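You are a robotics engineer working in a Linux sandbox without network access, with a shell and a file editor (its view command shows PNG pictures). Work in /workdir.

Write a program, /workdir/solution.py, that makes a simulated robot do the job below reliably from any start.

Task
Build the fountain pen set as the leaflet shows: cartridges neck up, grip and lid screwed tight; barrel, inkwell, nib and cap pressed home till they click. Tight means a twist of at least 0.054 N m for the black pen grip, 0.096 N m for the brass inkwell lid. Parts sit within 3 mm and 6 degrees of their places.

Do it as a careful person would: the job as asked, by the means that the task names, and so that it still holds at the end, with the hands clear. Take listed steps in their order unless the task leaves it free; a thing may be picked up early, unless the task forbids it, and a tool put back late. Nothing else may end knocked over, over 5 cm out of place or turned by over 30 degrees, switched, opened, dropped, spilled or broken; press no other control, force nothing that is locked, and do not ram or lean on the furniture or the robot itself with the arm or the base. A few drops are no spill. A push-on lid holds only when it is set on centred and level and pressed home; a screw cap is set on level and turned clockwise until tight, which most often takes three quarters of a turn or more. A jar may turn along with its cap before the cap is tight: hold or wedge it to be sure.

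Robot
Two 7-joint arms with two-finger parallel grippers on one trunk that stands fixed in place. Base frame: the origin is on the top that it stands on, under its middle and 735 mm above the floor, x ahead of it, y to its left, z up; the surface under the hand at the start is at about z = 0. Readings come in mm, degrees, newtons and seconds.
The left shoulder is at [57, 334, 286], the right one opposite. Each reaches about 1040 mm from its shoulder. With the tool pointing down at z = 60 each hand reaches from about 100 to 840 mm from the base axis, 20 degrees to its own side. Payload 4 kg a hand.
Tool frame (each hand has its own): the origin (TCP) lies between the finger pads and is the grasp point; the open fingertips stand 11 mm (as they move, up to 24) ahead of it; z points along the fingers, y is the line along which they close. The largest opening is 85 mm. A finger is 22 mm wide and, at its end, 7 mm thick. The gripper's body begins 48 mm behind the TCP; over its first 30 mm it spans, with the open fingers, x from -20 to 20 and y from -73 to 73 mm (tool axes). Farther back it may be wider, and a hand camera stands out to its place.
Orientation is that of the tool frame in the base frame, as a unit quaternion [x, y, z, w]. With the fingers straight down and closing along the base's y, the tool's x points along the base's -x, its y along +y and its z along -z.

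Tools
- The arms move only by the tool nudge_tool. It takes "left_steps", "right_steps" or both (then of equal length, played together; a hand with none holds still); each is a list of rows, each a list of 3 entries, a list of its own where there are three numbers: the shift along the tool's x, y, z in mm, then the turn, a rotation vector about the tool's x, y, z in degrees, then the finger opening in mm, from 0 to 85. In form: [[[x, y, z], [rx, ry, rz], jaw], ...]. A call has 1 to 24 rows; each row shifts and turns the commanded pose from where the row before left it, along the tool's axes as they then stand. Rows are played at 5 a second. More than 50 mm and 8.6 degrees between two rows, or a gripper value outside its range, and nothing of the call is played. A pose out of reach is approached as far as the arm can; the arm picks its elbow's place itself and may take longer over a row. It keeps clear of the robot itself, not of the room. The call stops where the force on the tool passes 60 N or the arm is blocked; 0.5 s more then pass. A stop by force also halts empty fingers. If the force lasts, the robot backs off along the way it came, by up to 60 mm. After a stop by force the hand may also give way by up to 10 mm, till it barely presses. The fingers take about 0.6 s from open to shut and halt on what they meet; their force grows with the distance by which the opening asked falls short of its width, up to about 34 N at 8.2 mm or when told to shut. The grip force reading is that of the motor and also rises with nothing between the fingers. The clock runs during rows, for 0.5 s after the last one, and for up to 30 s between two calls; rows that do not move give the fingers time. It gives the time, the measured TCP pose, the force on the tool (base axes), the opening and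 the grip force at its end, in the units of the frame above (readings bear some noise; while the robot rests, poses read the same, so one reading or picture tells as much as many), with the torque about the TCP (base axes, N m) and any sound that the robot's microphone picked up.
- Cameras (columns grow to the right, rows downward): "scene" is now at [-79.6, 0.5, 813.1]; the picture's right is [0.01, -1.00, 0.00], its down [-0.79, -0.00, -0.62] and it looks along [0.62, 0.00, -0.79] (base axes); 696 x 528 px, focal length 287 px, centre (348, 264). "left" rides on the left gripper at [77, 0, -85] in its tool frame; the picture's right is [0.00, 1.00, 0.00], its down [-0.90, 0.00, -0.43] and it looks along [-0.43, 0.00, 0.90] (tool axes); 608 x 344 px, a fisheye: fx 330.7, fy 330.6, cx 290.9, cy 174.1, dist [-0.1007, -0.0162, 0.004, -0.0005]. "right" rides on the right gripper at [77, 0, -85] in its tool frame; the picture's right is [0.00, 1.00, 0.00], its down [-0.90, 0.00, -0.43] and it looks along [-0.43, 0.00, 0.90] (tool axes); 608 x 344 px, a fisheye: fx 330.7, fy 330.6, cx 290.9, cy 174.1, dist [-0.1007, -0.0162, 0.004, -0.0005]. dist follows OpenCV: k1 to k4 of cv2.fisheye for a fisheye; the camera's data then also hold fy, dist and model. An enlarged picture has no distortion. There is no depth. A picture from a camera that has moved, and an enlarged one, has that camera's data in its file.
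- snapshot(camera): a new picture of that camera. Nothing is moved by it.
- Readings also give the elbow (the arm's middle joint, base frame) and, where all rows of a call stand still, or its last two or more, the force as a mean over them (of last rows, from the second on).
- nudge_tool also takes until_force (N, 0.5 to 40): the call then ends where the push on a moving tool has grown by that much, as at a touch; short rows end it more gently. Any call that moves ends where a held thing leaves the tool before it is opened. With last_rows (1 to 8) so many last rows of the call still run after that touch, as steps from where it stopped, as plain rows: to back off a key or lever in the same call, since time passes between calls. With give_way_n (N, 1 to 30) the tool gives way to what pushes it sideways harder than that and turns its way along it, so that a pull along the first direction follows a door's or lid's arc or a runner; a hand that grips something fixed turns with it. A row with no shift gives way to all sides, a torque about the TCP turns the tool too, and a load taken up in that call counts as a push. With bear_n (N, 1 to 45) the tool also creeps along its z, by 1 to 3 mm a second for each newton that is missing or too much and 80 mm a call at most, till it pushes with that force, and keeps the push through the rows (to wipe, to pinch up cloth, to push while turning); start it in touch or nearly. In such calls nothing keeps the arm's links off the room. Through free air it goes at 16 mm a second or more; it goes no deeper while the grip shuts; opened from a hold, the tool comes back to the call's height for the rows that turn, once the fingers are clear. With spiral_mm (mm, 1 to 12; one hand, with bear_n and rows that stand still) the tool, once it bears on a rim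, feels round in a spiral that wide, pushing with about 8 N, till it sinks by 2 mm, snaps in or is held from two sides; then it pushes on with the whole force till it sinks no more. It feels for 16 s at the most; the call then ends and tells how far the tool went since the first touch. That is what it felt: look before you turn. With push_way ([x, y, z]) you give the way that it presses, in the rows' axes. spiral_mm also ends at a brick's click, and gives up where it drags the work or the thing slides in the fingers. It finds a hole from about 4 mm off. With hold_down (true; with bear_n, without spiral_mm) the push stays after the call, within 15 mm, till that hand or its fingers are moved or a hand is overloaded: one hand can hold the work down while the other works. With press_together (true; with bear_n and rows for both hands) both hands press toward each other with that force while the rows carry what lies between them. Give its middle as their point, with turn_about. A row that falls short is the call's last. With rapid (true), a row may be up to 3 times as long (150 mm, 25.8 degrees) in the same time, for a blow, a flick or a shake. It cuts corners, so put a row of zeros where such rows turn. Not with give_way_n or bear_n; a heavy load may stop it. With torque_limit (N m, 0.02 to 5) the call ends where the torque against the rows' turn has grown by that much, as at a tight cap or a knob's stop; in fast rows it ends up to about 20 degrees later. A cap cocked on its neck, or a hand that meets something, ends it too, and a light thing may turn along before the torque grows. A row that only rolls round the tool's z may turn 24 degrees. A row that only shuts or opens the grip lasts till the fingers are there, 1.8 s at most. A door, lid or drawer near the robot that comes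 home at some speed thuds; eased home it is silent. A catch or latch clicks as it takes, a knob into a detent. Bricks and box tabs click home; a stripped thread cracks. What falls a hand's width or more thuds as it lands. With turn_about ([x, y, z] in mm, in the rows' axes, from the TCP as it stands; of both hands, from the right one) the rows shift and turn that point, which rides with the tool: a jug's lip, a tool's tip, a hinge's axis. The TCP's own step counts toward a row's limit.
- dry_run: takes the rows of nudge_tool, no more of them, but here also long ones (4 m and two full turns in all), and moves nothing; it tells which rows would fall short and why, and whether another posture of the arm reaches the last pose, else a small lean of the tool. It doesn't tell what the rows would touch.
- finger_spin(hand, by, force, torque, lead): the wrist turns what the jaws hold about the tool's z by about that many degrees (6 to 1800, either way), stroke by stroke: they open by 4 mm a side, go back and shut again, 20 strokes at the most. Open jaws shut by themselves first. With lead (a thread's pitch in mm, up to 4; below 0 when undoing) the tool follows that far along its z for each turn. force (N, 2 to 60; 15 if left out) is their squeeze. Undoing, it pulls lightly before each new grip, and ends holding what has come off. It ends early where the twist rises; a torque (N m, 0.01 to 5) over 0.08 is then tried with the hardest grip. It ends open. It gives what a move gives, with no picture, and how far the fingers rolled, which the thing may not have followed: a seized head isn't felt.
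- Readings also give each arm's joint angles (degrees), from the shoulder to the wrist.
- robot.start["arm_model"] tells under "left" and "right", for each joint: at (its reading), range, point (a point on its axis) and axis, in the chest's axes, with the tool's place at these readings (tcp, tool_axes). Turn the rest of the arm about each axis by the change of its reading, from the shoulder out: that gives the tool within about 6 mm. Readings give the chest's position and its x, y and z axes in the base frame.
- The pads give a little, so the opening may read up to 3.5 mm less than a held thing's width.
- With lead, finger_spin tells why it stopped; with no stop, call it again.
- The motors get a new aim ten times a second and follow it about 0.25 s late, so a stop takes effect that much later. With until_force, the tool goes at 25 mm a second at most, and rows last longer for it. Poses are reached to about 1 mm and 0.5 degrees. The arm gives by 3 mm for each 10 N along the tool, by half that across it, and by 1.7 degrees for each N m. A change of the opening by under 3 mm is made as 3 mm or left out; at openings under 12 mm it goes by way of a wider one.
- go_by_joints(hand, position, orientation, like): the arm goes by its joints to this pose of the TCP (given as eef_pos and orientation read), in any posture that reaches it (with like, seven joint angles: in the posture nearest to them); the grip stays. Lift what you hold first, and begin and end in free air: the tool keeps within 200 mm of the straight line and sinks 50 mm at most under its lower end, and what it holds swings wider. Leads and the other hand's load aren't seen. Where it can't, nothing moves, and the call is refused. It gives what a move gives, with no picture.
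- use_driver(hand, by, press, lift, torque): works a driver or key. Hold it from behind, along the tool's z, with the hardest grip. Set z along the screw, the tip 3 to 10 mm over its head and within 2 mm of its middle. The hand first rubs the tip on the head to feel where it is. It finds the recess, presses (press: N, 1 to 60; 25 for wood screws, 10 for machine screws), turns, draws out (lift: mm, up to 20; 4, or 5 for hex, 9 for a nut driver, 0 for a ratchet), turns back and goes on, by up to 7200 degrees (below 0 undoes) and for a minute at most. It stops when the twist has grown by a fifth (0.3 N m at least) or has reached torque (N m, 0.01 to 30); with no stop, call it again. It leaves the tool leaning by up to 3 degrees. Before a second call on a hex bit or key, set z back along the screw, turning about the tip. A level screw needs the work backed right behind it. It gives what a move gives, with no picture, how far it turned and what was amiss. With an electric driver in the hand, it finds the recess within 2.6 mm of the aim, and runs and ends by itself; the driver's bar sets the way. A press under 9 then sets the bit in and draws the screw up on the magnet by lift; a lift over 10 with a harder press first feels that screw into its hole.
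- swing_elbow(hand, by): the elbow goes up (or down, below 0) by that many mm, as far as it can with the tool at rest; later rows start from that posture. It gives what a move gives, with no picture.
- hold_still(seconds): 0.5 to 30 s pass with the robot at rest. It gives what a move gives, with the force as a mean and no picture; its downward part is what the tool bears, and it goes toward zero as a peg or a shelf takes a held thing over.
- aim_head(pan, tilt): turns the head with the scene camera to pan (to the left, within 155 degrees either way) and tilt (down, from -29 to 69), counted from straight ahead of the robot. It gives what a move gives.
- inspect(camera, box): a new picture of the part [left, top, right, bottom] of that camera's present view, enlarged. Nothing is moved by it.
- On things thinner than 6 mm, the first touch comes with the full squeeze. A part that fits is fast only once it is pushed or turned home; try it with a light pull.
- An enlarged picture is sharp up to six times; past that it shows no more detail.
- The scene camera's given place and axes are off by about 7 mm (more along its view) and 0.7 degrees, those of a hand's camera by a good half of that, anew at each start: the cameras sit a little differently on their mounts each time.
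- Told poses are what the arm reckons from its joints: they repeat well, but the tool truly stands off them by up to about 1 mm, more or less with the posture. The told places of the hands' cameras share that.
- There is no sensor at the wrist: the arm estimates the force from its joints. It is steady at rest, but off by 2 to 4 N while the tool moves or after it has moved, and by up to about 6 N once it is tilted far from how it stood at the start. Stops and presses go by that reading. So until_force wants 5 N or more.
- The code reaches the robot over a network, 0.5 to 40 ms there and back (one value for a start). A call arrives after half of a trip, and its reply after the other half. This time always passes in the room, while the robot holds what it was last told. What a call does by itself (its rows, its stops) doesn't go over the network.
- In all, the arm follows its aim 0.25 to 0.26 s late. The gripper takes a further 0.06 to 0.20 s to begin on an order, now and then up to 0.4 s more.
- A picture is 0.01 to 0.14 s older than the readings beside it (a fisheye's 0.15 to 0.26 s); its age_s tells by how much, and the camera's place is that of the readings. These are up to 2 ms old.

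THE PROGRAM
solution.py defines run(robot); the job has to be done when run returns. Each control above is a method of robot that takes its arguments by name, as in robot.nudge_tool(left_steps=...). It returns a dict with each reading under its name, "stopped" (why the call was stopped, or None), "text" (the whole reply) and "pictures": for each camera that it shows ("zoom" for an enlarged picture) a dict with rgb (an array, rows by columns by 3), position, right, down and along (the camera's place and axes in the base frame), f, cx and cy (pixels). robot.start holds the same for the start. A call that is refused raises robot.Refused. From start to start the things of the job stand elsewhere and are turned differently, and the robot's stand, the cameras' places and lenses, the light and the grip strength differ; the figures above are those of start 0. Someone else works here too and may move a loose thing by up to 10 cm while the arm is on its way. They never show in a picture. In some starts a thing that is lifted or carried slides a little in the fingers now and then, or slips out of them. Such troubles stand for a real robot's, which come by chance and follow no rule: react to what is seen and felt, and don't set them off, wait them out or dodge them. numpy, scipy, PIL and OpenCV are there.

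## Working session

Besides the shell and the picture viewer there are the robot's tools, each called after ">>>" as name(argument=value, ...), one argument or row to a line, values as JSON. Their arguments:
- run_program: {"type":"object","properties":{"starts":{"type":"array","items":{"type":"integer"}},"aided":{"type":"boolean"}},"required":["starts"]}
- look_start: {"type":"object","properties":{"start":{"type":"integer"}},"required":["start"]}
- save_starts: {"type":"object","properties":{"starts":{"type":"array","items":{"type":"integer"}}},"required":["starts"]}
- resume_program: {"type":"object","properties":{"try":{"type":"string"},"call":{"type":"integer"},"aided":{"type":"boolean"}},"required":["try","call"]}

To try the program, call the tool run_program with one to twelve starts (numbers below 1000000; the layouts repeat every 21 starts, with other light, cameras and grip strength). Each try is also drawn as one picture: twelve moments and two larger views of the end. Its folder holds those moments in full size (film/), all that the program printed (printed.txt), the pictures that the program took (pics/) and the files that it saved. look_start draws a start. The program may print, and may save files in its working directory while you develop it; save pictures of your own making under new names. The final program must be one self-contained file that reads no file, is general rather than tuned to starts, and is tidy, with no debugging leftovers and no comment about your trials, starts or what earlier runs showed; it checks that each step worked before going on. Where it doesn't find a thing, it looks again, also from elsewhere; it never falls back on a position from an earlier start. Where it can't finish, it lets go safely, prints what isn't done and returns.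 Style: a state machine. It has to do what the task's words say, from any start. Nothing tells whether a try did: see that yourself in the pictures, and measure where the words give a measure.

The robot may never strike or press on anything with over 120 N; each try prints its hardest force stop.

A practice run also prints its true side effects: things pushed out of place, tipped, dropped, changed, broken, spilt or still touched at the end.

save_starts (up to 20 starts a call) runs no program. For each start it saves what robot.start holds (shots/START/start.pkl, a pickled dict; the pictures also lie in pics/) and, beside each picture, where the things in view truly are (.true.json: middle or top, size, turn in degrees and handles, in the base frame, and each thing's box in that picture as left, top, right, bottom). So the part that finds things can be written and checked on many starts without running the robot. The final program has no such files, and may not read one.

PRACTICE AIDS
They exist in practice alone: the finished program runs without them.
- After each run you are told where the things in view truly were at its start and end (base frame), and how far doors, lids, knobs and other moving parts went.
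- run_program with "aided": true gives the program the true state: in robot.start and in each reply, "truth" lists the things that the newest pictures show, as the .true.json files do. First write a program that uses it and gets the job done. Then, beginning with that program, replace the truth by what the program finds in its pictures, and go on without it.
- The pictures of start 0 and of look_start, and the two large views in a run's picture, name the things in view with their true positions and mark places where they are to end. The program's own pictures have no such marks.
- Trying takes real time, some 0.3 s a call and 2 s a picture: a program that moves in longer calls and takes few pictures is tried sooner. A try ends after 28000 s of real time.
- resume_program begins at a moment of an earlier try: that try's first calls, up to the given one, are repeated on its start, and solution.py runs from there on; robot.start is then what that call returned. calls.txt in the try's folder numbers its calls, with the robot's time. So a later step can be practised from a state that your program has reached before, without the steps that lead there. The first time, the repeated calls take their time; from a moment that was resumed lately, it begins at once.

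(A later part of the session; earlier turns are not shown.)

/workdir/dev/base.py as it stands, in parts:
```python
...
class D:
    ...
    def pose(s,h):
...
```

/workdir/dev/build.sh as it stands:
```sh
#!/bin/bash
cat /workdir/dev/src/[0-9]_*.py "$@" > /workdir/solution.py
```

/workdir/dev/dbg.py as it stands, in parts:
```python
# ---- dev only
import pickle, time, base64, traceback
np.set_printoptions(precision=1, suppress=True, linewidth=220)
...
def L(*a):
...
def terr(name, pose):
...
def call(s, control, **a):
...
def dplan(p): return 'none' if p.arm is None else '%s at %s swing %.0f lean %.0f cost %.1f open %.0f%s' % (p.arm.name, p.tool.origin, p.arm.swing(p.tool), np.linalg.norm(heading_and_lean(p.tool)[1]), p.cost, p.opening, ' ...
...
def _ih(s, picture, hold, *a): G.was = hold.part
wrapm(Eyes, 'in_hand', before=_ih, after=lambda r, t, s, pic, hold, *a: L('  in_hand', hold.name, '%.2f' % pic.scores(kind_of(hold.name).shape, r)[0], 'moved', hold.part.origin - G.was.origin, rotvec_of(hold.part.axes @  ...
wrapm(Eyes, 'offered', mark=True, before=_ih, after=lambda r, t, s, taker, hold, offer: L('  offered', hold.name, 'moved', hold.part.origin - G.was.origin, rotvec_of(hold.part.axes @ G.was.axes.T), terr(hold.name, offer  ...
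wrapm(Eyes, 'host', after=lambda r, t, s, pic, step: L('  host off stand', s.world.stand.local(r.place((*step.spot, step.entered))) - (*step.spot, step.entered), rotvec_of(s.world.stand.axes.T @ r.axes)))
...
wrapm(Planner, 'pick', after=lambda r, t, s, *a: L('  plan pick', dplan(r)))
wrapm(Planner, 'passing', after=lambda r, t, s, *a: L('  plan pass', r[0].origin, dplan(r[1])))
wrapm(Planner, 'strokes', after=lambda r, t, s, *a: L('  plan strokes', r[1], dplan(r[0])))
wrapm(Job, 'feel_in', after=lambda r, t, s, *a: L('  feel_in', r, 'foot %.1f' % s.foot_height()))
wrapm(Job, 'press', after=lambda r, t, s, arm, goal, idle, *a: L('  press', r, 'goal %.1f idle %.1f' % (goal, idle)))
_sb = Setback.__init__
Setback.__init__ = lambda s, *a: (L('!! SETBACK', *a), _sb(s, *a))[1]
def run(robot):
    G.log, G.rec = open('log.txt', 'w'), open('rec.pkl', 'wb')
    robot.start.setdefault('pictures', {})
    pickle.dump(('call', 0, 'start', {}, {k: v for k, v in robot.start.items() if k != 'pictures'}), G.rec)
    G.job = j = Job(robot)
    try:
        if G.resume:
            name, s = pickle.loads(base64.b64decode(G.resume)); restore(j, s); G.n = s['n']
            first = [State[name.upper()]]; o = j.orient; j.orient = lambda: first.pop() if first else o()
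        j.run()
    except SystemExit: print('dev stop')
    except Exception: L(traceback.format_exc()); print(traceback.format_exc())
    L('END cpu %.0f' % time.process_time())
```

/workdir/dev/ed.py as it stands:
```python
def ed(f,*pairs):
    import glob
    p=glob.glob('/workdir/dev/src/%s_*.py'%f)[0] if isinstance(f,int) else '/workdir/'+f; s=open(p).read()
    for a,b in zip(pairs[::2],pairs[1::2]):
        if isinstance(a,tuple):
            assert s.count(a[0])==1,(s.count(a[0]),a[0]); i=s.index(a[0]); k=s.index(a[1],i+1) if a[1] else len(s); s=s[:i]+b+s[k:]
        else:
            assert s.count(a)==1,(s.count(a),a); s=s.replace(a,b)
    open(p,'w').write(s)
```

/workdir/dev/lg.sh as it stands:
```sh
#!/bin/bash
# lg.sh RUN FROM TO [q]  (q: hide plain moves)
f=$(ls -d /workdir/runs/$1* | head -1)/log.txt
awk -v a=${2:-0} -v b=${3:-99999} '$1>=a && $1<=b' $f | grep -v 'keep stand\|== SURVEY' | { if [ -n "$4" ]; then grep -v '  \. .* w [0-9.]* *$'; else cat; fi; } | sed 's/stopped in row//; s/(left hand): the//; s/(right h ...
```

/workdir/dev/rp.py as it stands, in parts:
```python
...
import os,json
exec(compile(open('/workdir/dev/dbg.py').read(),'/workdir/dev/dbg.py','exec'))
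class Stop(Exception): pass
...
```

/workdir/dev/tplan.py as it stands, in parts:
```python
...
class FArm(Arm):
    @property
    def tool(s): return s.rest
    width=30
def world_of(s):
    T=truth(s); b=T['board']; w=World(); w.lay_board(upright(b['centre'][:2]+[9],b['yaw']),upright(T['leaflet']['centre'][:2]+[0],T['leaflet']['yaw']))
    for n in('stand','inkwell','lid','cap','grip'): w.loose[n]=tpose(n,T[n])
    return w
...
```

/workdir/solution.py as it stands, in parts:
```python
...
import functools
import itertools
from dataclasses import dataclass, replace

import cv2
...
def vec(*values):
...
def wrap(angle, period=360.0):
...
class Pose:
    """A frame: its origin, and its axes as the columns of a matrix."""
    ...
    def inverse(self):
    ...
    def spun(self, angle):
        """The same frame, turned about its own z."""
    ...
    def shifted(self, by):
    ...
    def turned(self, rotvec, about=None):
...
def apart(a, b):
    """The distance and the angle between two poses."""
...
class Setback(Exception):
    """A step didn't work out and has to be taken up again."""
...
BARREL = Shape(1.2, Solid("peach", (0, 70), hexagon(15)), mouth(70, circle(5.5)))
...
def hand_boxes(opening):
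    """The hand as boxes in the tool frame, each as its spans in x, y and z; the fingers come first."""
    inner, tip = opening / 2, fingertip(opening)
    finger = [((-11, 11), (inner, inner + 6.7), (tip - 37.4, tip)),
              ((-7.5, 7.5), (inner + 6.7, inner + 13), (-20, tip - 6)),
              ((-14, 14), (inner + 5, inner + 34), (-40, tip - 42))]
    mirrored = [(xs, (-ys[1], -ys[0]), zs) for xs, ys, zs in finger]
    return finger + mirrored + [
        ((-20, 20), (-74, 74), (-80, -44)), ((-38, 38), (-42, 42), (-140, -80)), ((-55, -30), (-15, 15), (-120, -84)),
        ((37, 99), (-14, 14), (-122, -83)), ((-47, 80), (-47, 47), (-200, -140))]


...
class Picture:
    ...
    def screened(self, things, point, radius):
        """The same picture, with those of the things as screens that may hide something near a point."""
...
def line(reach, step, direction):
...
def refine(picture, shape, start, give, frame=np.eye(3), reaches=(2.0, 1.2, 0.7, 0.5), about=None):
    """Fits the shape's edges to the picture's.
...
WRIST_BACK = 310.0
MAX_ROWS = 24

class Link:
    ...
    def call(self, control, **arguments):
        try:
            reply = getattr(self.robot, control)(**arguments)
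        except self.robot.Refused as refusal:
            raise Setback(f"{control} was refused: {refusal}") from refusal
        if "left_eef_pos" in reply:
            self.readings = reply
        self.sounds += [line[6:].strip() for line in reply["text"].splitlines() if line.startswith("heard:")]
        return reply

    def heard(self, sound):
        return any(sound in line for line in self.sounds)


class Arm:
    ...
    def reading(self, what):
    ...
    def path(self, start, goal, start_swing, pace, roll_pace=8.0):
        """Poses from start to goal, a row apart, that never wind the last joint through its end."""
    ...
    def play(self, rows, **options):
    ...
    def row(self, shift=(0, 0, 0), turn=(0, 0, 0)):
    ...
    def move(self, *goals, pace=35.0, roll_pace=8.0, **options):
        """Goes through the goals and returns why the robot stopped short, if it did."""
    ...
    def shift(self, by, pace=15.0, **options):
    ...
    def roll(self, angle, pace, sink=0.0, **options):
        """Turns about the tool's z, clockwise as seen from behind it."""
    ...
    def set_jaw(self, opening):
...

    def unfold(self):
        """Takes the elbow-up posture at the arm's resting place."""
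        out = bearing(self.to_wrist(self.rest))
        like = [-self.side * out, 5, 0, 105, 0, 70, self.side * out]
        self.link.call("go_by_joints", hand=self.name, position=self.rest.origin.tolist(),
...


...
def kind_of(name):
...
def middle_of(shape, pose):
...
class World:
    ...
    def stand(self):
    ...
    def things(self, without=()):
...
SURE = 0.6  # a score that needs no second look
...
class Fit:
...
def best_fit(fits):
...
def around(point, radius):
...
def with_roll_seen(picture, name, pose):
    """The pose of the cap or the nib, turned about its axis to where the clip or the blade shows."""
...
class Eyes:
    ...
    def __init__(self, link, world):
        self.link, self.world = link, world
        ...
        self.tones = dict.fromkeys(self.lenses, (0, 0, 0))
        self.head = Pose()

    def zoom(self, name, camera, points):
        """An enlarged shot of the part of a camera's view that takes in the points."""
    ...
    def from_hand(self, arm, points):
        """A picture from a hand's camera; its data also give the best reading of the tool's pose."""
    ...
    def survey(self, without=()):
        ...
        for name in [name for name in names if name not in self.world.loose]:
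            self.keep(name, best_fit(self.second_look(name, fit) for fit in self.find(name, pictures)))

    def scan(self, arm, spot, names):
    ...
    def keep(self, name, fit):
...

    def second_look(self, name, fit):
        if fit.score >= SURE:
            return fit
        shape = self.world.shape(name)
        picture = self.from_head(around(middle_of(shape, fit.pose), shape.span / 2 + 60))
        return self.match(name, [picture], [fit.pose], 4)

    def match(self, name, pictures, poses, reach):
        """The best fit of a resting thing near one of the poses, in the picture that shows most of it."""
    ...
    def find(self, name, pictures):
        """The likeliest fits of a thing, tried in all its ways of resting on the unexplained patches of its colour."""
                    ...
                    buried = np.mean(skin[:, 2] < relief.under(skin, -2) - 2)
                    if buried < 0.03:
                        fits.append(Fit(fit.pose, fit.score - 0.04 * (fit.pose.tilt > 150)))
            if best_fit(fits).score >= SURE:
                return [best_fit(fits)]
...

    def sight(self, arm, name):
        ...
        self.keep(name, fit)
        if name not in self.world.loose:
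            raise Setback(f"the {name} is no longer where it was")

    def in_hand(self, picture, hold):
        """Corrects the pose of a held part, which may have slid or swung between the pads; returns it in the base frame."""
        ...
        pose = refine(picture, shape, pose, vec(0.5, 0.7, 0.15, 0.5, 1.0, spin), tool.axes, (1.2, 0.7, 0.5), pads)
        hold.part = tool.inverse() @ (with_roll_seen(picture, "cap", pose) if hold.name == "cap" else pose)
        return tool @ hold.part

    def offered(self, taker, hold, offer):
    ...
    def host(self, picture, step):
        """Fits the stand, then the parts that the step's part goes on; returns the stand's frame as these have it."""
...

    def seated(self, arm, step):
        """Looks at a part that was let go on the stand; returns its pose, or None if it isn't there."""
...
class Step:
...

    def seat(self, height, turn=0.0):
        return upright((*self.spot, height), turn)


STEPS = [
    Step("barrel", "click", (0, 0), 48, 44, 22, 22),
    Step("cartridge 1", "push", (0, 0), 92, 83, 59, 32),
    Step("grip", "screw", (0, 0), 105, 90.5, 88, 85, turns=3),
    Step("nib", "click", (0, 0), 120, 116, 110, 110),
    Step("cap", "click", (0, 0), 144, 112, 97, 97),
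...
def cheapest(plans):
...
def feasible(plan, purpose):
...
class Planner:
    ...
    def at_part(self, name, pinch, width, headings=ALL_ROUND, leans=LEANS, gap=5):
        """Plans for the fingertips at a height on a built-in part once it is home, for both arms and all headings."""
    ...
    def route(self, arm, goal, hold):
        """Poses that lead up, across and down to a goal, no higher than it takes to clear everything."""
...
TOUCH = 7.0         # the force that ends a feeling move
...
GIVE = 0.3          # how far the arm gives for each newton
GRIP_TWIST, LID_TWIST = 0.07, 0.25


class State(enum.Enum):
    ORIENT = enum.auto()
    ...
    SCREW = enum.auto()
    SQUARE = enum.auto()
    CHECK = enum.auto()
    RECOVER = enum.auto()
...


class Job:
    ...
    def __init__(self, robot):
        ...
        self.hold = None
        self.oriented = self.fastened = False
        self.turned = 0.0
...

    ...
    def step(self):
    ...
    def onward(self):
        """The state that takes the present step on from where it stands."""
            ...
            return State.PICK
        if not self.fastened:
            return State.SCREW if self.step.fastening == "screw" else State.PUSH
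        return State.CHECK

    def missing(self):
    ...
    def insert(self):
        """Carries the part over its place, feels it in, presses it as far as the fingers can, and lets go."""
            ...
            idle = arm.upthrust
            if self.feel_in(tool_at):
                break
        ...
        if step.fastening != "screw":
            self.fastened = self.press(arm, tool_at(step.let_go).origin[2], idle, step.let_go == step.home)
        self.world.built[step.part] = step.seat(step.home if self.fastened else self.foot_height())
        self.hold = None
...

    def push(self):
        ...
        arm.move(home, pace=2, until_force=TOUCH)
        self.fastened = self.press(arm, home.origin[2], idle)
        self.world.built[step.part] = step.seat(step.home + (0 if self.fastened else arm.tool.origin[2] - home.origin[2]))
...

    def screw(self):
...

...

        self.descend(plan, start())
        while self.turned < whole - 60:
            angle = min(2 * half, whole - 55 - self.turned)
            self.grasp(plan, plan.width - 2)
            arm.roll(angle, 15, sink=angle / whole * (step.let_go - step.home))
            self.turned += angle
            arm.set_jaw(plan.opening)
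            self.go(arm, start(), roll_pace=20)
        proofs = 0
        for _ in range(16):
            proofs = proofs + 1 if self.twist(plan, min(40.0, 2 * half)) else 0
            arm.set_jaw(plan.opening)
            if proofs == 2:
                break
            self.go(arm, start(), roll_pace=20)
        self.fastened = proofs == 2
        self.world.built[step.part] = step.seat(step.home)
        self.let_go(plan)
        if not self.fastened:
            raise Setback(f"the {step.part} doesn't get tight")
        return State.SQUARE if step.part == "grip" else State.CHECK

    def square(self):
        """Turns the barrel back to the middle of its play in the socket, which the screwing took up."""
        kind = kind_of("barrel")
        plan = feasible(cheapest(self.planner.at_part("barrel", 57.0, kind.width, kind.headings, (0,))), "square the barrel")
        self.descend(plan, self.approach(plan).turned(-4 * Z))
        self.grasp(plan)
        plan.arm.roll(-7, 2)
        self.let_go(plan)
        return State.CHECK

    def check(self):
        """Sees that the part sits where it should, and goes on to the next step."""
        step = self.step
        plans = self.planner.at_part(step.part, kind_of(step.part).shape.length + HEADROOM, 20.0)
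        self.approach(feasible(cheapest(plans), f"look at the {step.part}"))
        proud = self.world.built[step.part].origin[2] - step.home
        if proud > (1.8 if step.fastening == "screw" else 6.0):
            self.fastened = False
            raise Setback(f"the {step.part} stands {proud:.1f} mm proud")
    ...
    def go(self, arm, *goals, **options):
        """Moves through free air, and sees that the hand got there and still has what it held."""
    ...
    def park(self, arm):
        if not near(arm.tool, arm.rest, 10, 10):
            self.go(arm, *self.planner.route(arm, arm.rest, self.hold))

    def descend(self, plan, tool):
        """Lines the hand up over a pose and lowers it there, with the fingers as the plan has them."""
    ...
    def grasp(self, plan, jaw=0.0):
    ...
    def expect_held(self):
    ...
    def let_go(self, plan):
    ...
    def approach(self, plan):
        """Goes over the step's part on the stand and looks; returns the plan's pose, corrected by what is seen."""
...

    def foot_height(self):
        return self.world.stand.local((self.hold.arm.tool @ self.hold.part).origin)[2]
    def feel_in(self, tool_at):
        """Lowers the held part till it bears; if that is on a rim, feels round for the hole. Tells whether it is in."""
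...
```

```bash
cd /workdir/dev && cat > /tmp/e3.py <<'E'
import sys; sys.path.insert(0,'/workdir/dev')
from ed import ed
ed(2,'''        ((-20, 20), (-74, 74), (-80, -44)), ((-38, 38), (-42, 42), (-140, -80)), ((-55, -30), (-15, 15), (-120, -84)),
        ((37, 99), (-14, 14), (-122, -83)), ((-47, 80), (-47, 47), (-200, -140))]''',
'''        ((-20, 20), (-74, 74), (-80, -44)), ((-20, 20), (-42, 42), (-140, -80)), ((-30, 30), (-31, 31), (-140, -80)),
        ((-38, 38), (-20, 20), (-140, -80)), ((-55, -30), (-15, 15), (-120, -84)), ((37, 99), (-14, 14), (-122, -83)),
        ((-47, 80), (-47, 47), (-200, -140))]''')
ed(4,'''    def heard(self, sound):
        return any(sound in line for line in self.sounds)
''','''    def last_heard(self, *sounds):
        """Which of some sounds came last, if any did."""
        return next((sound for sound in reversed(self.sounds) if sound in sounds), None)
''',
'''        self.sounds += [line[6:].strip() for line in reply["text"].splitlines() if line.startswith("heard:")]
''','''        self.sounds += re.findall(r"\\w+", " ".join(re.findall(r"^heard:(.*)", reply["text"], re.MULTILINE)))
''',
'''    def unfold(self):''','''    def raise_elbow(self):
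        if self.reading("elbow")[2] < ELBOW_HEIGHT - 30:
            self.link.call("swing_elbow", hand=self.name, by=ELBOW_HEIGHT - self.reading("elbow")[2])

    def unfold(self):''',
"MAX_ROWS = 24","ELBOW_HEIGHT = 700.0\nMAX_ROWS = 24")
ed(1,"import itertools\n","import itertools\nimport re\n")
ed(6,'''        hold.part = tool.inverse() @ (with_roll_seen(picture, "cap", pose) if hold.name == "cap" else pose)
        return tool @ hold.part
''','''        hold.part = tool.inverse() @ pose
        return pose
''',
'''        self.head = Pose()
''','''        self.head = Pose()
        self.refuted = []  # finds that a close look didn't bear out
''',
'''                    if buried < 0.03:
                        fits.append(Fit(fit.pose, fit.score - 0.04 * (fit.pose.tilt > 150)))
''','''                    if buried < 0.03:
                        fits.append(Fit(fit.pose, fit.score - 0.04 * (fit.pose.tilt > 150)))
''',
'''            self.keep(name, best_fit(self.second_look(name, fit) for fit in self.find(name, pictures)))
''','''            self.keep(name, best_fit(self.doubted(name, self.second_look(name, fit)) for fit in self.find(name, pictures)))
''',
'''                        fits.append(Fit(fit.pose, fit.score - 0.04 * (fit.pose.tilt > 150)))
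''','''                        fits.append(self.doubted(name, fit))
''',
'''    def second_look(self, name, fit):
        if fit.score >= SURE:
            return fit
''','''    def doubted(self, name, fit):
        """A fit with less of a score if it is upside down, or lies where the thing was looked for in vain."""
        middle = middle_of(kind_of(name).shape, fit.pose)
        refutals = sum(other == name and np.linalg.norm(middle - spot) < 20 for other, spot in self.refuted)
        return Fit(fit.pose, fit.score - 0.04 * (fit.pose.tilt > 150) - 0.08 * refutals)

    def second_look(self, name, fit):
        if fit.score >= SURE:
            return fit
''',
'''        return self.match(name, [picture], [fit.pose], 4)
''','''        return self.doubted(name, self.match(name, [picture], [fit.pose], 4))
''',
"best_fit(self.doubted(name, self.second_look(name, fit)) for","best_fit(self.second_look(name, fit) for",
'''        if name not in self.world.loose:
            raise Setback(f"the {name} is no longer where it was")
''','''        if name not in self.world.loose:
            self.refuted.append((name, middle_of(shape, pose)))
            raise Setback(f"the {name} is no longer where it was")
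''',
'''    def seated(self, arm, step):''','''    def barrel_turn(self, arm, step):
        """How far the barrel under the step's part stands turned in its socket, counter-clockwise."""
        barrel = self.world.built["barrel"]
        middle = middle_of(BARREL, self.world.stand @ barrel)
        picture = self.from_hand(arm, np.vstack([around(middle + 25 * Z, 45), around(middle - 25 * Z, 50)]))
        barrel = self.host(picture, step) @ barrel
        picture = picture.screened(self.world.things(["barrel"]), middle, 80)
        barrel = refine(picture, BARREL, barrel, vec(0.5, 0.5, 0.3, 0.5, 0.5, 8), reaches=(1.2, 0.7, 0.5, 0.4))
        return wrap(barrel.yaw - self.world.stand.yaw, 60)

    def seated(self, arm, step):''')
ed(7,'''    def seat(self, height, turn=0.0):''','''    @property
    def base(self):
        """The step of the lowest part at this step's spot."""
        return next(step for step in STEPS if step.spot == self.spot)

    def seat(self, height, turn=0.0):''')
ed(8,"GRIP_TWIST, LID_TWIST = 0.07, 0.25","GRIP_TWIST, LID_TWIST = 0.07, 0.22",
"    SQUARE = enum.auto()\n","    RESEAT = enum.auto()\n    SQUARE = enum.auto()\n",
"self.oriented = self.fastened = False","self.oriented = self.fastened = self.unlatched = self.askew = False",
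'''        if not self.fastened:
            return State.SCREW if self.step.fastening == "screw" else State.PUSH
        return State.CHECK
''','''        if self.unlatched:
            return State.RESEAT
        if not self.fastened:
            return State.SCREW if self.step.fastening == "screw" else State.PUSH
        return State.SQUARE if self.askew else State.CHECK
''',
"if self.feel_in(tool_at):","if self.feel_in(arm, step, tool_at):",
"self.fastened = self.press(arm, tool_at(step.let_go).origin[2], idle, step.let_go == step.home)\n        self.world.built[step.part] = step.seat(step.home if self.fastened else self.foot_height())",
"self.fastened = self.press(arm, step, tool_at(step.let_go).origin[2], idle, step.let_go == step.home)\n        self.world.built[step.part] = step.seat(step.home if self.fastened else foot_height(arm, tool_at))",
"self.fastened = self.press(arm, home.origin[2], idle)","self.fastened = self.press(arm, step, home.origin[2], idle)",
('''        self.descend(plan, start())
''','''    def check(self):'''),
'''        self.descend(plan, start())
        self.link.sounds.clear()
        for _ in range(40):
            angle = min(2 * half, whole - 40 - self.turned)
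            if angle > 5:
                self.grasp(plan, plan.width - 2)
                arm.roll(angle, 15, sink=1 + angle / whole * (step.let_go - step.home))
                self.turned += angle
            else:
                self.fastened = (self.tighten_grip if step.part == "grip" else self.tighten_lid)(plan, min(60.0, 2 * half))
            arm.set_jaw(plan.opening)
            self.unlatched = self.link.last_heard("pop", "snap") == "pop"
            if self.fastened or self.unlatched:
                break
            self.go(arm, start(), roll_pace=20)
        self.askew = step.part == "grip"
        self.let_go(plan)
        if not self.fastened and not self.unlatched:
            raise Setback(f"the {step.part} doesn't get tight")
        return self.onward()

    def reseat(self):
        """Draws out the part that the screwing has unlatched, and presses it in again till it clicks."""
        base = self.step.base
        kind = kind_of(base.part)
        plan = feasible(cheapest(self.planner.at_part(base.part, kind.pinch, kind.width, kind.headings)), f"hold the {base.part}")
        arm = plan.arm
        self.descend(plan, self.approach(plan))
        self.grasp(plan)
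        home = arm.tool

        def tool_at(height):
            return home.shifted((height - base.home) * Z)

        arm.move(tool_at(base.clear + 8), pace=2, until_force=5)
        idle = arm.upthrust
        if foot_height(arm, tool_at) < base.home + 4:
            self.unlatched = False
            arm.move(home, pace=2)
        elif self.feel_in(arm, base, tool_at):
            self.unlatched = not self.press(arm, base, home.origin[2], idle)
        self.let_go(plan)
        if self.unlatched:
            raise Setback(f"the {base.part} doesn't click in again")
        return self.onward()

    def square(self):
        """Turns the barrel back to the middle of its play in the socket, if the screwing has taken that up."""
        kind = kind_of("barrel")
        plan = feasible(cheapest(self.planner.at_part("barrel", 57.0, kind.width, kind.headings, (0,))), "square the barrel")
        square = self.approach(plan)
        for _ in range(3):
            turn = self.eyes.barrel_turn(plan.arm, self.step)
            if abs(turn) < 2.5:
                break
            self.descend(plan, square.turned(turn * Z))
            self.grasp(plan)
            plan.arm.roll(turn + np.copysign(2, turn), 2)
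            self.let_go(plan)
        self.askew = False
        return self.onward()

''',
'''            self.go(arm, *self.planner.route(arm, arm.rest, self.hold))
''','''            self.go(arm, *self.planner.route(arm, arm.rest, self.hold))
            arm.raise_elbow()
''',
("    def foot_height(self):","def run(robot):"),
'''    def feel_in(self, arm, step, tool_at):
        """Lowers a part till it bears; if that is on a rim, feels round for the hole. Tells whether it is in."""
        self.link.sounds.clear()
        arm.move(tool_at(step.clear + 4), pace=6)
        arm.move(tool_at(step.let_go - 1.5), pace=2, until_force=TOUCH)
        self.expect_held()
        if foot_height(arm, tool_at) > step.entered:
            arm.play([arm.row()] * 3, bear_n=10, spiral_mm=3, push_way=(-Z @ arm.tool.axes).tolist())
            self.expect_held()
        return foot_height(arm, tool_at) <= step.entered

    def press(self, arm, step, goal, idle, to_home=True):
        """Pushes down harder step by step till the part clicks or bottoms, then eases off. Tells whether it is home."""
        clicks = step.fastening == "click"
        limit, lowest = 48.0 if clicks else 22.0, goal - (2.5 if to_home else 0.0)
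        for _ in range(25):
            push, height = arm.upthrust - idle, arm.tool.origin[2]
            if clicks and self.link.last_heard("snap") or push > limit or height < lowest + 0.5:
                break
            arm.shift(-min(3.0, (limit + 4 - push) * GIVE) * Z, pace=1.5)
        if push > 5:
            arm.shift((push - 2) * GIVE * Z)
        bottomed = to_home and push > limit and height < goal + (0.7 if clicks else 3.0)
        return bool(clicks and self.link.last_heard("snap") or bottomed)

    def tighten_grip(self, plan, angle):
        """Turns the grip on by an angle at most; tells whether the twist twice rose to more than is asked for."""
        replies = (self.link.call("finger_spin", hand=plan.arm.name, by=by, force=25, torque=GRIP_TWIST) for by in (angle, 25))
        return all("torque" in (reply["stopped"] or "") for reply in replies)

    def tighten_lid(self, plan, angle):
        """Turns the lid on by an angle at most; tells whether the twist twice rose at once to more than is asked for."""
        arm, proofs = plan.arm, 0
        self.grasp(plan, plan.width - 2)
        start = arm.tool
        for _ in range(8):
            before = arm.tool
            stopped = arm.roll(max(12.0, angle - apart(start, before)[1]), 2, torque_limit=LID_TWIST)
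            proofs = proofs + 1 if stopped and apart(before, arm.tool)[1] < 9 else 0
            if proofs == 2 or not stopped:
                break
            arm.roll(-2, 2)
        return proofs == 2


''',
"class State(enum.Enum):",'''def foot_height(arm, tool_at):
    """The height in the stand's frame of a held part, given the tool's pose as a function of that height."""
    return arm.tool.origin[2] - tool_at(0).origin[2]


class State(enum.Enum):''')
ed('dev/dbg.py',"'foot %.1f' % s.foot_height()","'foot %.1f' % foot_height(a[0], a[2])","lambda r, t, s, arm, goal, idle, *a","lambda r, t, s, arm, step, goal, idle, *a",
"terr(hold.name, r)))\nwrapm(Eyes, 'offered'","terr(hold.name, r), 'seen yaw %.1f' % with_roll_seen(pic, 'cap', r).yaw if hold.name == 'cap' else ''))\nwrapm(Eyes, 'barrel_turn', mark=True, after=lambda r, t, s, *a: L('  barrel_turn %.1f' % r, terr('barrel', s.world.stand.spun(r) @ s.world.built['barrel'])))\nwrapm(Eyes, 'offered'",
"L('  plan pass', r[0].origin, dplan(r[1])))","sys._getframe(2).f_code.co_name == 'hand_over' and L('  plan pass', r[0] and r[0].origin, dplan(r[1])))",
"import pickle, time,","import sys, pickle, time,")
E
python /tmp/e3.py
python tplan.py 0 5 12 2>&1 | cut -c1-600; ./build.sh dbg.py; python -m pyflakes ../solution.py 2>&1 | head
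```

```text
0 bar R-53/0(1.1)g8>R-73/0(0.7) | car L70/0(1.1)g8>L35/0(0.5) | gri R11/0(3.8)g8>z130 L-2/47(3.0)>L35/0(0.5) s75R2/0(2.1) | nib L26/0(0.9)g8>L35/0(0.5) | cap R58/8(7.8)g8>z130 L-125/49(5.1)>L-10/0(0.7) | ink R5/8(2.3)g8>R14/8(1.1) | lid R-1/0(1.1)g8>R-0/0(0.7) s45R15/0(4.0) | car L72/0(1.3)g8>L-2/0(0.7) | car L73/0(1.3)g8>L-12/0(0.7) 4s
5 bar R-40/0(1.1)g8>R-21/0(0.7) | car L69/0(1.1)g8>L41/0(0.5) | gri R2/0(11.9)g8 ASIDE R0/0(3.4)>z130 L-2/47(2.6)>L41/0(0.5) s75L-4/0(2.2) | nib R-48/0(1.1)g8>R-21/0(0.7) | cap L51/0(4.6)g8>z130 R31/45(3.3)>R-66/0(0.6) | ink R72/8(2.6)g8>R59/8(1.2) | lid R-3/0(1.2)g8>R-72/0(0.7) s45L-5/0(3.9) | car R-7/8(1.7)g8>R-55/8(0.6) | car R3/8(2.1)g8>R-55/8(1.0) 4s
12 bar R-50/0(1.1)g8>R-17/0(0.7) | car L72/0(1.3)g8>L28/0(0.7) | gri L19/8(4.2)g8>z130 R6/51(2.8)>R-62/0(0.7) s75R-2/0(2.1) | nib L32/0(0.9)g8>L28/0(0.5) | cap R-43/0(11.1)g8 ASIDE R0/0(5.7)>z130 L-121/45(4.9)>L-17/0(0.7) | ink R-7/8(2.8)g8>R11/8(1.6) | lid R-29/15(4.8)g8>R65/15(1.0) s45R12/0(4.0) | car L74/0(1.3)g8>L7/0(0.7) | car L75/0(1.7)g8>L72/0(1.1) 5s
python3.13: No module named pyflakes
```

>>> run_program(
  starts=[1,4,5,7],
  aided=true,
)

```text
start 1: the program ran to its end; ended at 799 s after 471 calls; force stops 0; side effects: none; picture: runs/032_start1/film.png
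truly, at the start (base frame, mm): green marble stand middle [237.0, 92.0, 33.0], turned -77.0 degrees; ink cartridge middle [235.0, -207.0, 46.0], turned -90.0 degrees; ink cartridge middle [235.0, -252.0, 46.0], turned -90.0 degrees; ink cartridge middle [235.0, -297.0, 46.0], turned -90.0 degrees; six-sided pen barrel middle [375.0, 20.0, 44.0], turned -90.0 degrees; black pen grip middle [270.0, -139.0, 16.0], turned 109.0 degrees; gold pen nib middle [375.0, 130.0, 30.0], turned -90.0 degrees; peach pen cap middle [265.0, 259.0, 17.0], turned -131.0 degrees; blue inkwell middle [430.0, -54.0, 29.0], turned 37.0 degrees; brass inkwell lid middle [354.0, -349.0, 16.0], turned 99.0 degrees; pen set leaflet middle [572.0, -50.0, 133.0], turned -90.0 degrees; cream craft board middle [305.0, -50.0, 12.0], turned -90.0 degrees
truly, at the end (base frame, mm): green marble stand middle [236.0, 91.0, 33.0], turned -78.0 degrees; ink cartridge middle [236.0, 91.0, 77.0], turned -96.0 degrees; ink cartridge middle [266.0, 37.0, 68.0], turned 105.0 degrees; ink cartridge middle [232.0, 30.0, 68.0], turned 147.0 degrees; six-sided pen barrel middle [236.0, 91.0, 66.0], turned -140.0 degrees; black pen grip middle [236.0, 91.0, 112.0], turned -120.0 degrees; gold pen nib middle [236.0, 91.0, 136.0], turned -78.0 degrees; peach pen cap middle [237.0, 90.0, 133.0], turned -75.0 degrees; blue inkwell middle [224.0, 148.0, 42.0], turned 12.0 degrees; brass inkwell lid middle [224.0, 148.0, 61.0], turned 171.0 degrees; orange t-shirt middle [211.0, 537.0, 38.0], its own corners (two of the hem, then the upper outer ends) [[138.0, 537.0, 1.0], [210.0, 551.0, 1.0], [264.0, 444.0, 1.0], [162.0, 622.0, 1.0]], the middle of its top edge [290.0, 528.0, 7.0], 19% lying open
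The barrel is in place.
The cartridge 1 is in place.
The grip is in place.
The nib is in place.
The cap is in place.
The inkwell is in place.
The lid is in place.
INSERT: the cartridge 2 slipped out of the fingers
INSERT: the cartridge 2 slipped out of the fingers
The cartridge 2 is in place.
The cartridge 3 is in place.
The pen set is built.

start 4: the program ran to its end; ended at 311 s after 230 calls; force stops 0; side effects: none; picture: runs/032_start4/film.png
truly, at the start (base frame, mm): green marble stand middle [239.0, 84.0, 33.0], turned 6.0 degrees; ink cartridge middle [235.0, -107.0, 46.0], turned -90.0 degrees; ink cartridge middle [235.0, -152.0, 46.0], turned -90.0 degrees; ink cartridge middle [235.0, -197.0, 46.0], turned -90.0 degrees; six-sided pen barrel middle [375.0, 120.0, 44.0], turned -90.0 degrees; black pen grip middle [445.0, -19.0, 16.0], turned 175.0 degrees; gold pen nib middle [375.0, 230.0, 30.0], turned -90.0 degrees; peach pen cap middle [240.0, 176.0, 17.0], turned -135.0 degrees; blue inkwell middle [287.0, 203.0, 29.0], turned -179.0 degrees; brass inkwell lid middle [406.0, -250.0, 16.0], turned 57.0 degrees; pen set leaflet middle [572.0, 33.0, 133.0], turned -90.0 degrees; cream craft board middle [305.0, 50.0, 12.0], turned -90.0 degrees; orange t-shirt middle [211.0, 637.0, 38.0], its own corners (two of the hem, then the upper outer ends) [[138.0, 637.0, 1.0], [210.0, 651.0, 1.0], [264.0, 544.0, 1.0], [162.0, 722.0, 1.0]], the middle of its top edge [290.0, 628.0, 7.0], 19% lying open
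truly, at the end (base frame, mm): green marble stand middle [239.0, 84.0, 33.0], turned 6.0 degrees; ink cartridge middle [240.0, 84.0, 77.0], turned -85.0 degrees; ink cartridge middle [235.0, -152.0, 46.0], turned -90.0 degrees; ink cartridge middle [235.0, -197.0, 46.0], turned -90.0 degrees; six-sided pen barrel middle [240.0, 84.0, 66.0], turned -174.0 degrees; black pen grip middle [446.0, -19.0, 16.0], turned 175.0 degrees; gold pen nib middle [375.0, 230.0, 30.0], turned -90.0 degrees; peach pen cap middle [236.0, 172.0, 17.0], turned -135.0 degrees; blue inkwell middle [287.0, 203.0, 29.0], turned -179.0 degrees; brass inkwell lid middle [406.0, -250.0, 16.0], turned 57.0 degrees; orange t-shirt middle [211.0, 637.0, 38.0], its own corners (two of the hem, then the upper outer ends) [[138.0, 637.0, 1.0], [210.0, 651.0, 1.0], [264.0, 544.0, 1.0], [162.0, 722.0, 1.0]], the middle of its top edge [290.0, 628.0, 7.0], 19% lying open
The barrel is in place.
CHECK: the cartridge 1 isn't on the stand
PICK: no hand gets into place to pick up the cartridge 1
PICK: the cartridge 1 is no longer where it was
PICK: the left hand didn't get to its goal: it fell short
PICK: the left hand didn't get to its goal: it fell short
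PICK: the cartridge 1 is no longer where it was
PICK: the cartridge 1 is no longer where it was
PICK: no hand gets into place to pick up the cartridge 1
Not done: cartridge 1, grip, nib, cap, inkwell, lid, cartridge 2, cartridge 3

start 5: the program ran to its end; ended at 540 s after 437 calls; force stops 0; side effects: none; picture: runs/032_start5/film.png
truly, at the start (base frame, mm): green marble stand middle [290.0, 103.0, 33.0], turned -49.0 degrees; ink cartridge middle [285.0, -257.0, 46.0], turned -90.0 degrees; ink cartridge middle [285.0, -302.0, 46.0], turned -90.0 degrees; ink cartridge middle [285.0, -347.0, 46.0], turned -90.0 degrees; six-sided pen barrel middle [425.0, -30.0, 44.0], turned -90.0 degrees; black pen grip middle [463.0, 41.0, 16.0], turned 45.0 degrees; gold pen nib middle [425.0, 80.0, 30.0], turned -90.0 degrees; peach pen cap middle [452.0, 157.0, 17.0], turned 114.0 degrees; blue inkwell middle [475.0, -150.0, 29.0], turned -79.0 degrees; brass inkwell lid middle [439.0, -359.0, 16.0], turned 98.0 degrees; pen set leaflet middle [626.0, -140.0, 133.0], turned -89.0 degrees; cream craft board middle [355.0, -100.0, 12.0], turned -90.0 degrees
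truly, at the end (base frame, mm): green marble stand middle [290.0, 103.0, 33.0], turned -49.0 degrees; ink cartridge middle [291.0, 104.0, 77.0], turned -94.0 degrees; ink cartridge middle [285.0, -302.0, 46.0], turned -90.0 degrees; ink cartridge middle [285.0, -347.0, 46.0], turned -90.0 degrees; six-sided pen barrel middle [291.0, 103.0, 66.0], turned -49.0 degrees; black pen grip middle [463.0, 41.0, 16.0], turned 45.0 degrees; gold pen nib middle [425.0, 80.0, 30.0], turned -90.0 degrees; peach pen cap middle [452.0, 157.0, 17.0], turned 114.0 degrees; blue inkwell middle [475.0, -150.0, 29.0], turned -79.0 degrees; brass inkwell lid middle [439.0, -359.0, 16.0], turned 98.0 degrees; orange t-shirt middle [261.0, 487.0, 38.0], its own corners (two of the hem, then the upper outer ends) [[188.0, 487.0, 1.0], [260.0, 501.0, 1.0], [314.0, 394.0, 1.0], [212.0, 572.0, 1.0]], the middle of its top edge [340.0, 478.0, 7.0], 19% lying open
The barrel is in place.
CHECK: the cartridge 1 isn't on the stand
SWEEP: the cartridge 1 is nowhere in sight
SWEEP: the cartridge 1 is nowhere in sight
SWEEP: the cartridge 1 is nowhere in sight
SWEEP: the cartridge 1 is nowhere in sight
SWEEP: the cartridge 1 is nowhere in sight
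SWEEP: the cartridge 1 is nowhere in sight
SWEEP: the cartridge 1 is nowhere in sight
Not done: cartridge 1, grip, nib, cap, inkwell, lid, cartridge 2, cartridge 3

start 7: the program ran to its end; ended at 694 s after 423 calls; force stops 0; side effects: none; picture: runs/032_start7/film.png
truly, at the start (base frame, mm): green marble stand middle [245.0, 120.0, 33.0], turned -89.0 degrees; ink cartridge middle [233.0, -146.0, 46.0], turned -89.0 degrees; ink cartridge middle [234.0, -191.0, 46.0], turned -89.0 degrees; ink cartridge middle [234.0, -236.0, 46.0], turned -89.0 degrees; six-sided pen barrel middle [370.0, 83.0, 44.0], turned -89.0 degrees; black pen grip middle [362.0, 46.0, 16.0], turned 24.0 degrees; gold pen nib middle [369.0, 193.0, 30.0], turned -89.0 degrees; peach pen cap middle [296.0, 316.0, 17.0], turned 10.0 degrees; blue inkwell middle [430.0, -51.0, 29.0], turned 21.0 degrees; brass inkwell lid middle [272.0, -255.0, 16.0], turned 159.0 degrees; pen set leaflet middle [576.0, -14.0, 133.0], turned -90.0 degrees; cream craft board middle [301.0, 12.0, 12.0], turned -89.0 degrees
truly, at the end (base frame, mm): green marble stand middle [231.0, -22.0, 33.0], turned -100.0 degrees; ink cartridge middle [231.0, -22.0, 79.0], turned -101.0 degrees; ink cartridge middle [237.0, -82.0, 68.0], turned -160.0 degrees; ink cartridge middle [203.0, -75.0, 68.0], turned 125.0 degrees; six-sided pen barrel middle [231.0, -22.0, 67.0], turned -101.0 degrees; black pen grip middle [230.0, -21.0, 113.0], turned -129.0 degrees; gold pen nib middle [230.0, -21.0, 137.0], turned -101.0 degrees; peach pen cap middle [229.0, -22.0, 134.0], turned -116.0 degrees; blue inkwell middle [241.0, 35.0, 42.0], turned -10.0 degrees; brass inkwell lid middle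 [241.0, 35.0, 61.0], turned 120.0 degrees; orange t-shirt middle [211.0, 587.0, 38.0], its own corners (two of the hem, then the upper outer ends) [[138.0, 587.0, 1.0], [210.0, 601.0, 1.0], [264.0, 494.0, 1.0], [162.0, 672.0, 1.0]], the middle of its top edge [290.0, 578.0, 7.0], 19% lying open
The barrel is in place.
The cartridge 1 is in place.
The grip is in place.
The nib is in place.
The cap is in place.
INSERT: the stand is no longer where it was
The inkwell is in place.
The lid is in place.
The cartridge 2 is in place.
The cartridge 3 is in place.
The pen set is built.
```

```bash
cd /workdir; dev/lg.sh 032_start5 0 110 q | cut -c1-160; echo; dev/lg.sh 032_start4 40 100 q | cut -c1-160
```

```text
 0 0 == ORIENT barrel
 6 14 find_board cpu 3
 10 22 calibrate left [ 2.8 1.3 -1. ] [ 0.4 -0.1 0.2] rack off [-5. 6.6 0. ] cpu 0
 15 29 calibrate right [ 2.8 -0.1 9.7] [0.5 0.2 0.1] rack off [-6.1 7.5 0. ] cpu 1
 18 32 keep inkwell 0.76 [ 476.1 -149.8 9. ] err [1.1 0.2 0. ] tilt 0/0 yaw 10.4/-79.0
 18 32 keep lid 0.77 [ 439. -359.3 9.1] err [-0. -0.3 -0.4] tilt 0/0 yaw 0.0/98.0
 18 32 keep cap 0.76 [428.9 146. 17.2] err [1.5 0.1 0.2] tilt 90/90 yaw 24.2/114.0
 21 32 keep grip 0.41 [ 502.3 -141.6 18.2] err [ 50.9 -194. -4.5] tilt 112/94 yaw -44.6/45.0
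 21 32 survey cpu 8
 21 32 == PICK barrel
 21 32 plan pick right at [425.2 -29.6 69.1] swing -40 lean 0 cost 1.1 open 31
 25 48 keep barrel 0.86 [423.8 -29.4 9. ] err [-1.2 0.6 0. ] tilt 0/0 yaw -90.0/-90.0
 25 48 plan pick right at [423.8 -29.4 69.1] swing -40 lean 0 cost 0.8 open 31
 29 54 == INSERT barrel
 32 57 in_hand barrel 0.72 moved [ 0.3 -0.1 -0. ] [-0.2 0.4 0.3] err [-1.8 0.4 1. ] tilt 1/0 yaw -49.7/-49.0 
 32 57 host off stand [ 0. 0. -0.] [0. 0. 0.]
 34 62 r 16 {'uf': 7.0} [289.9 103.2 106.3] F [1.5 1.5 0.9] w 15.0 10 TOUCH 
 34 62 feel_in True foot 37.2
 42 69 r 2 [289.8 103.2 92.4] F [-0.9 -5.3 17. ] w 15.0 ['heard: snap']
 43 70 press True goal 91.1 idle 2.0
 45 73 == CHECK barrel
 48 75 host off stand [ 0. 0. -0.] [0. 0. 0.]
 48 75 seated barrel proud 1.9 err [-0.1 0.8 1.9] tilt 1/1 yaw -48.9/-49.0
 55 82 keep grip 0.33 [ 592.7 -376. 8. ] err [ 146. -423.2 -9.3] tilt 94/94 yaw -20.8/45.0
 55 82 survey cpu 7
 55 82 == PICK cartridge 1
 55 82 plan pick left at [ 284.5 -256.2 71.2] swing 69 lean 0 cost 1.1 open 23
 59 96 keep cartridge 1 0.72 [ 285.3 -256.6 9. ] err [ 0.3 0.4 -0.5] tilt 0/0 yaw -90.2/-90.0
 59 96 plan pick left at [ 285.3 -256.6 71.2] swing 69 lean 0 cost 0.7 open 23
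 63 103 == INSERT cartridge 1
 66 107 in_hand cartridge 1 0.53 moved [-0.5 -0.1 0. ] [ 0. -0.1 -0. ] err [-0.3 0.1 -0. ] tilt 0/0 yaw -94.0/-94.0 
 66 107 host off stand [0.1 0.9 0. ] [-0.5 -0.6 -0.1]
 68 112 l 20 {'uf': 7.0} [292.1 103.7 151.7] F [-0.8 -2.2 0.6] w 7.1 11 TOUCH 
 68 112 feel_in True foot 80.5
 77 120 press False goal 130.2 idle 0.1
 79 122 == PUSH cartridge 1
 82 125 host off stand [0.7 0.9 0. ] [-0.2 -0.2 -0.3]
 82 125 seated cartridge 1 proud 29.6 err [ 1.5 -0.1 3.1] tilt 1/0 yaw -49.1/-94.0
 89 135 press True goal 138.2 idle -0.5
 91 137 == CHECK cartridge 1
 94 139 host off stand [0.5 0.8 0. ] [-0.2 -0.4 -0.2]
 94 139 seated cartridge 1 None
 94 139 !! SETBACK the cartridge 1 isn't on the stand
 94 139 == RECOVER cartridge 1
 102 147 keep grip 0.32 [ 592.6 -376. 8. ] err [ 145.9 -423.1 -9.3] tilt 94/94 yaw -20.8/45.0
 105 147 keep cartridge 1 0.30 [ 559. -268.1 3.6] err [284. 69. -42.4] tilt 90/0 yaw 74.0/-90.0
 105 147 survey cpu 7
 105 147 == SWEEP cartridge 1

 42 72 l 2 [238.9 84.2 92.2] F [-1.4 -0.8 18.6] w 14.9 ['heard: snap']
 43 72 press True goal 91.1 idle -0.7
 45 75 == CHECK barrel
 48 77 host off stand [ 0. 0. -0.] [0. 0. 0.]
 48 77 seated barrel proud -1.5 err [ 0.1 1. -1.5] tilt 1/0 yaw 5.7/-174.0
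 51 82 keep cap 0.61 [253.2 153.5 17.2] err [-2.2 0.3 0.2] tilt 90/90 yaw 136.0/-135.0
 51 82 == PICK cartridge 1
 51 82 plan pick right at [ 235.4 -107.2 71.2] swing -51 lean 0 cost 1.1 open 23
 54 88 keep cartridge 1 0.75 [ 236.2 -107.3 9. ] err [ 1.2 -0.3 -0.5] tilt 0/0 yaw -89.4/-90.0
 54 88 plan pick right at [ 236.2 -107.3 71.2] swing -51 lean 0 cost 0.7 open 23
 58 96 == INSERT cartridge 1
 61 100 in_hand cartridge 1 0.52 moved [-0.3 -0. -0. ] [-0. 0.3 0. ] err [ 0.2 0.5 -0.7] tilt 0/0 yaw -84.5/-85.0 
 61 100 host off stand [ 0.2 -0. 0. ] [-0.2 -0.6 -0.1]
 63 105 r 19 {'uf': 7.0} [240. 83.7 145.3] F [-0.9 0. -4.8] w 7.1 13 TOUCH 
 63 105 feel_in True foot 74.2
 71 112 press False goal 130.1 idle -1.6
 73 116 == PUSH cartridge 1
 76 118 host off stand [1.1 0.5 0. ] [-1.2 -0.2 -0.3]
 76 118 seated cartridge 1 proud 27.4 err [ 1.2 -0.1 0.9] tilt 1/0 yaw 5.7/-85.0
 85 129 press True goal 138.2 idle 0.1
 87 131 == CHECK cartridge 1
 90 133 host off stand [1. 0.2 0. ] [-0.5 -0.3 -0.2]
 90 133 seated cartridge 1 None
 90 133 !! SETBACK the cartridge 1 isn't on the stand
 90 133 == RECOVER cartridge 1
 98 142 keep cartridge 1 0.49 [91.8 23.5 3.6] err [-184.7 -60.9 -73.4] tilt 90/1 yaw -179.3/-85.0
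 98 142 == SWEEP cartridge 1
```

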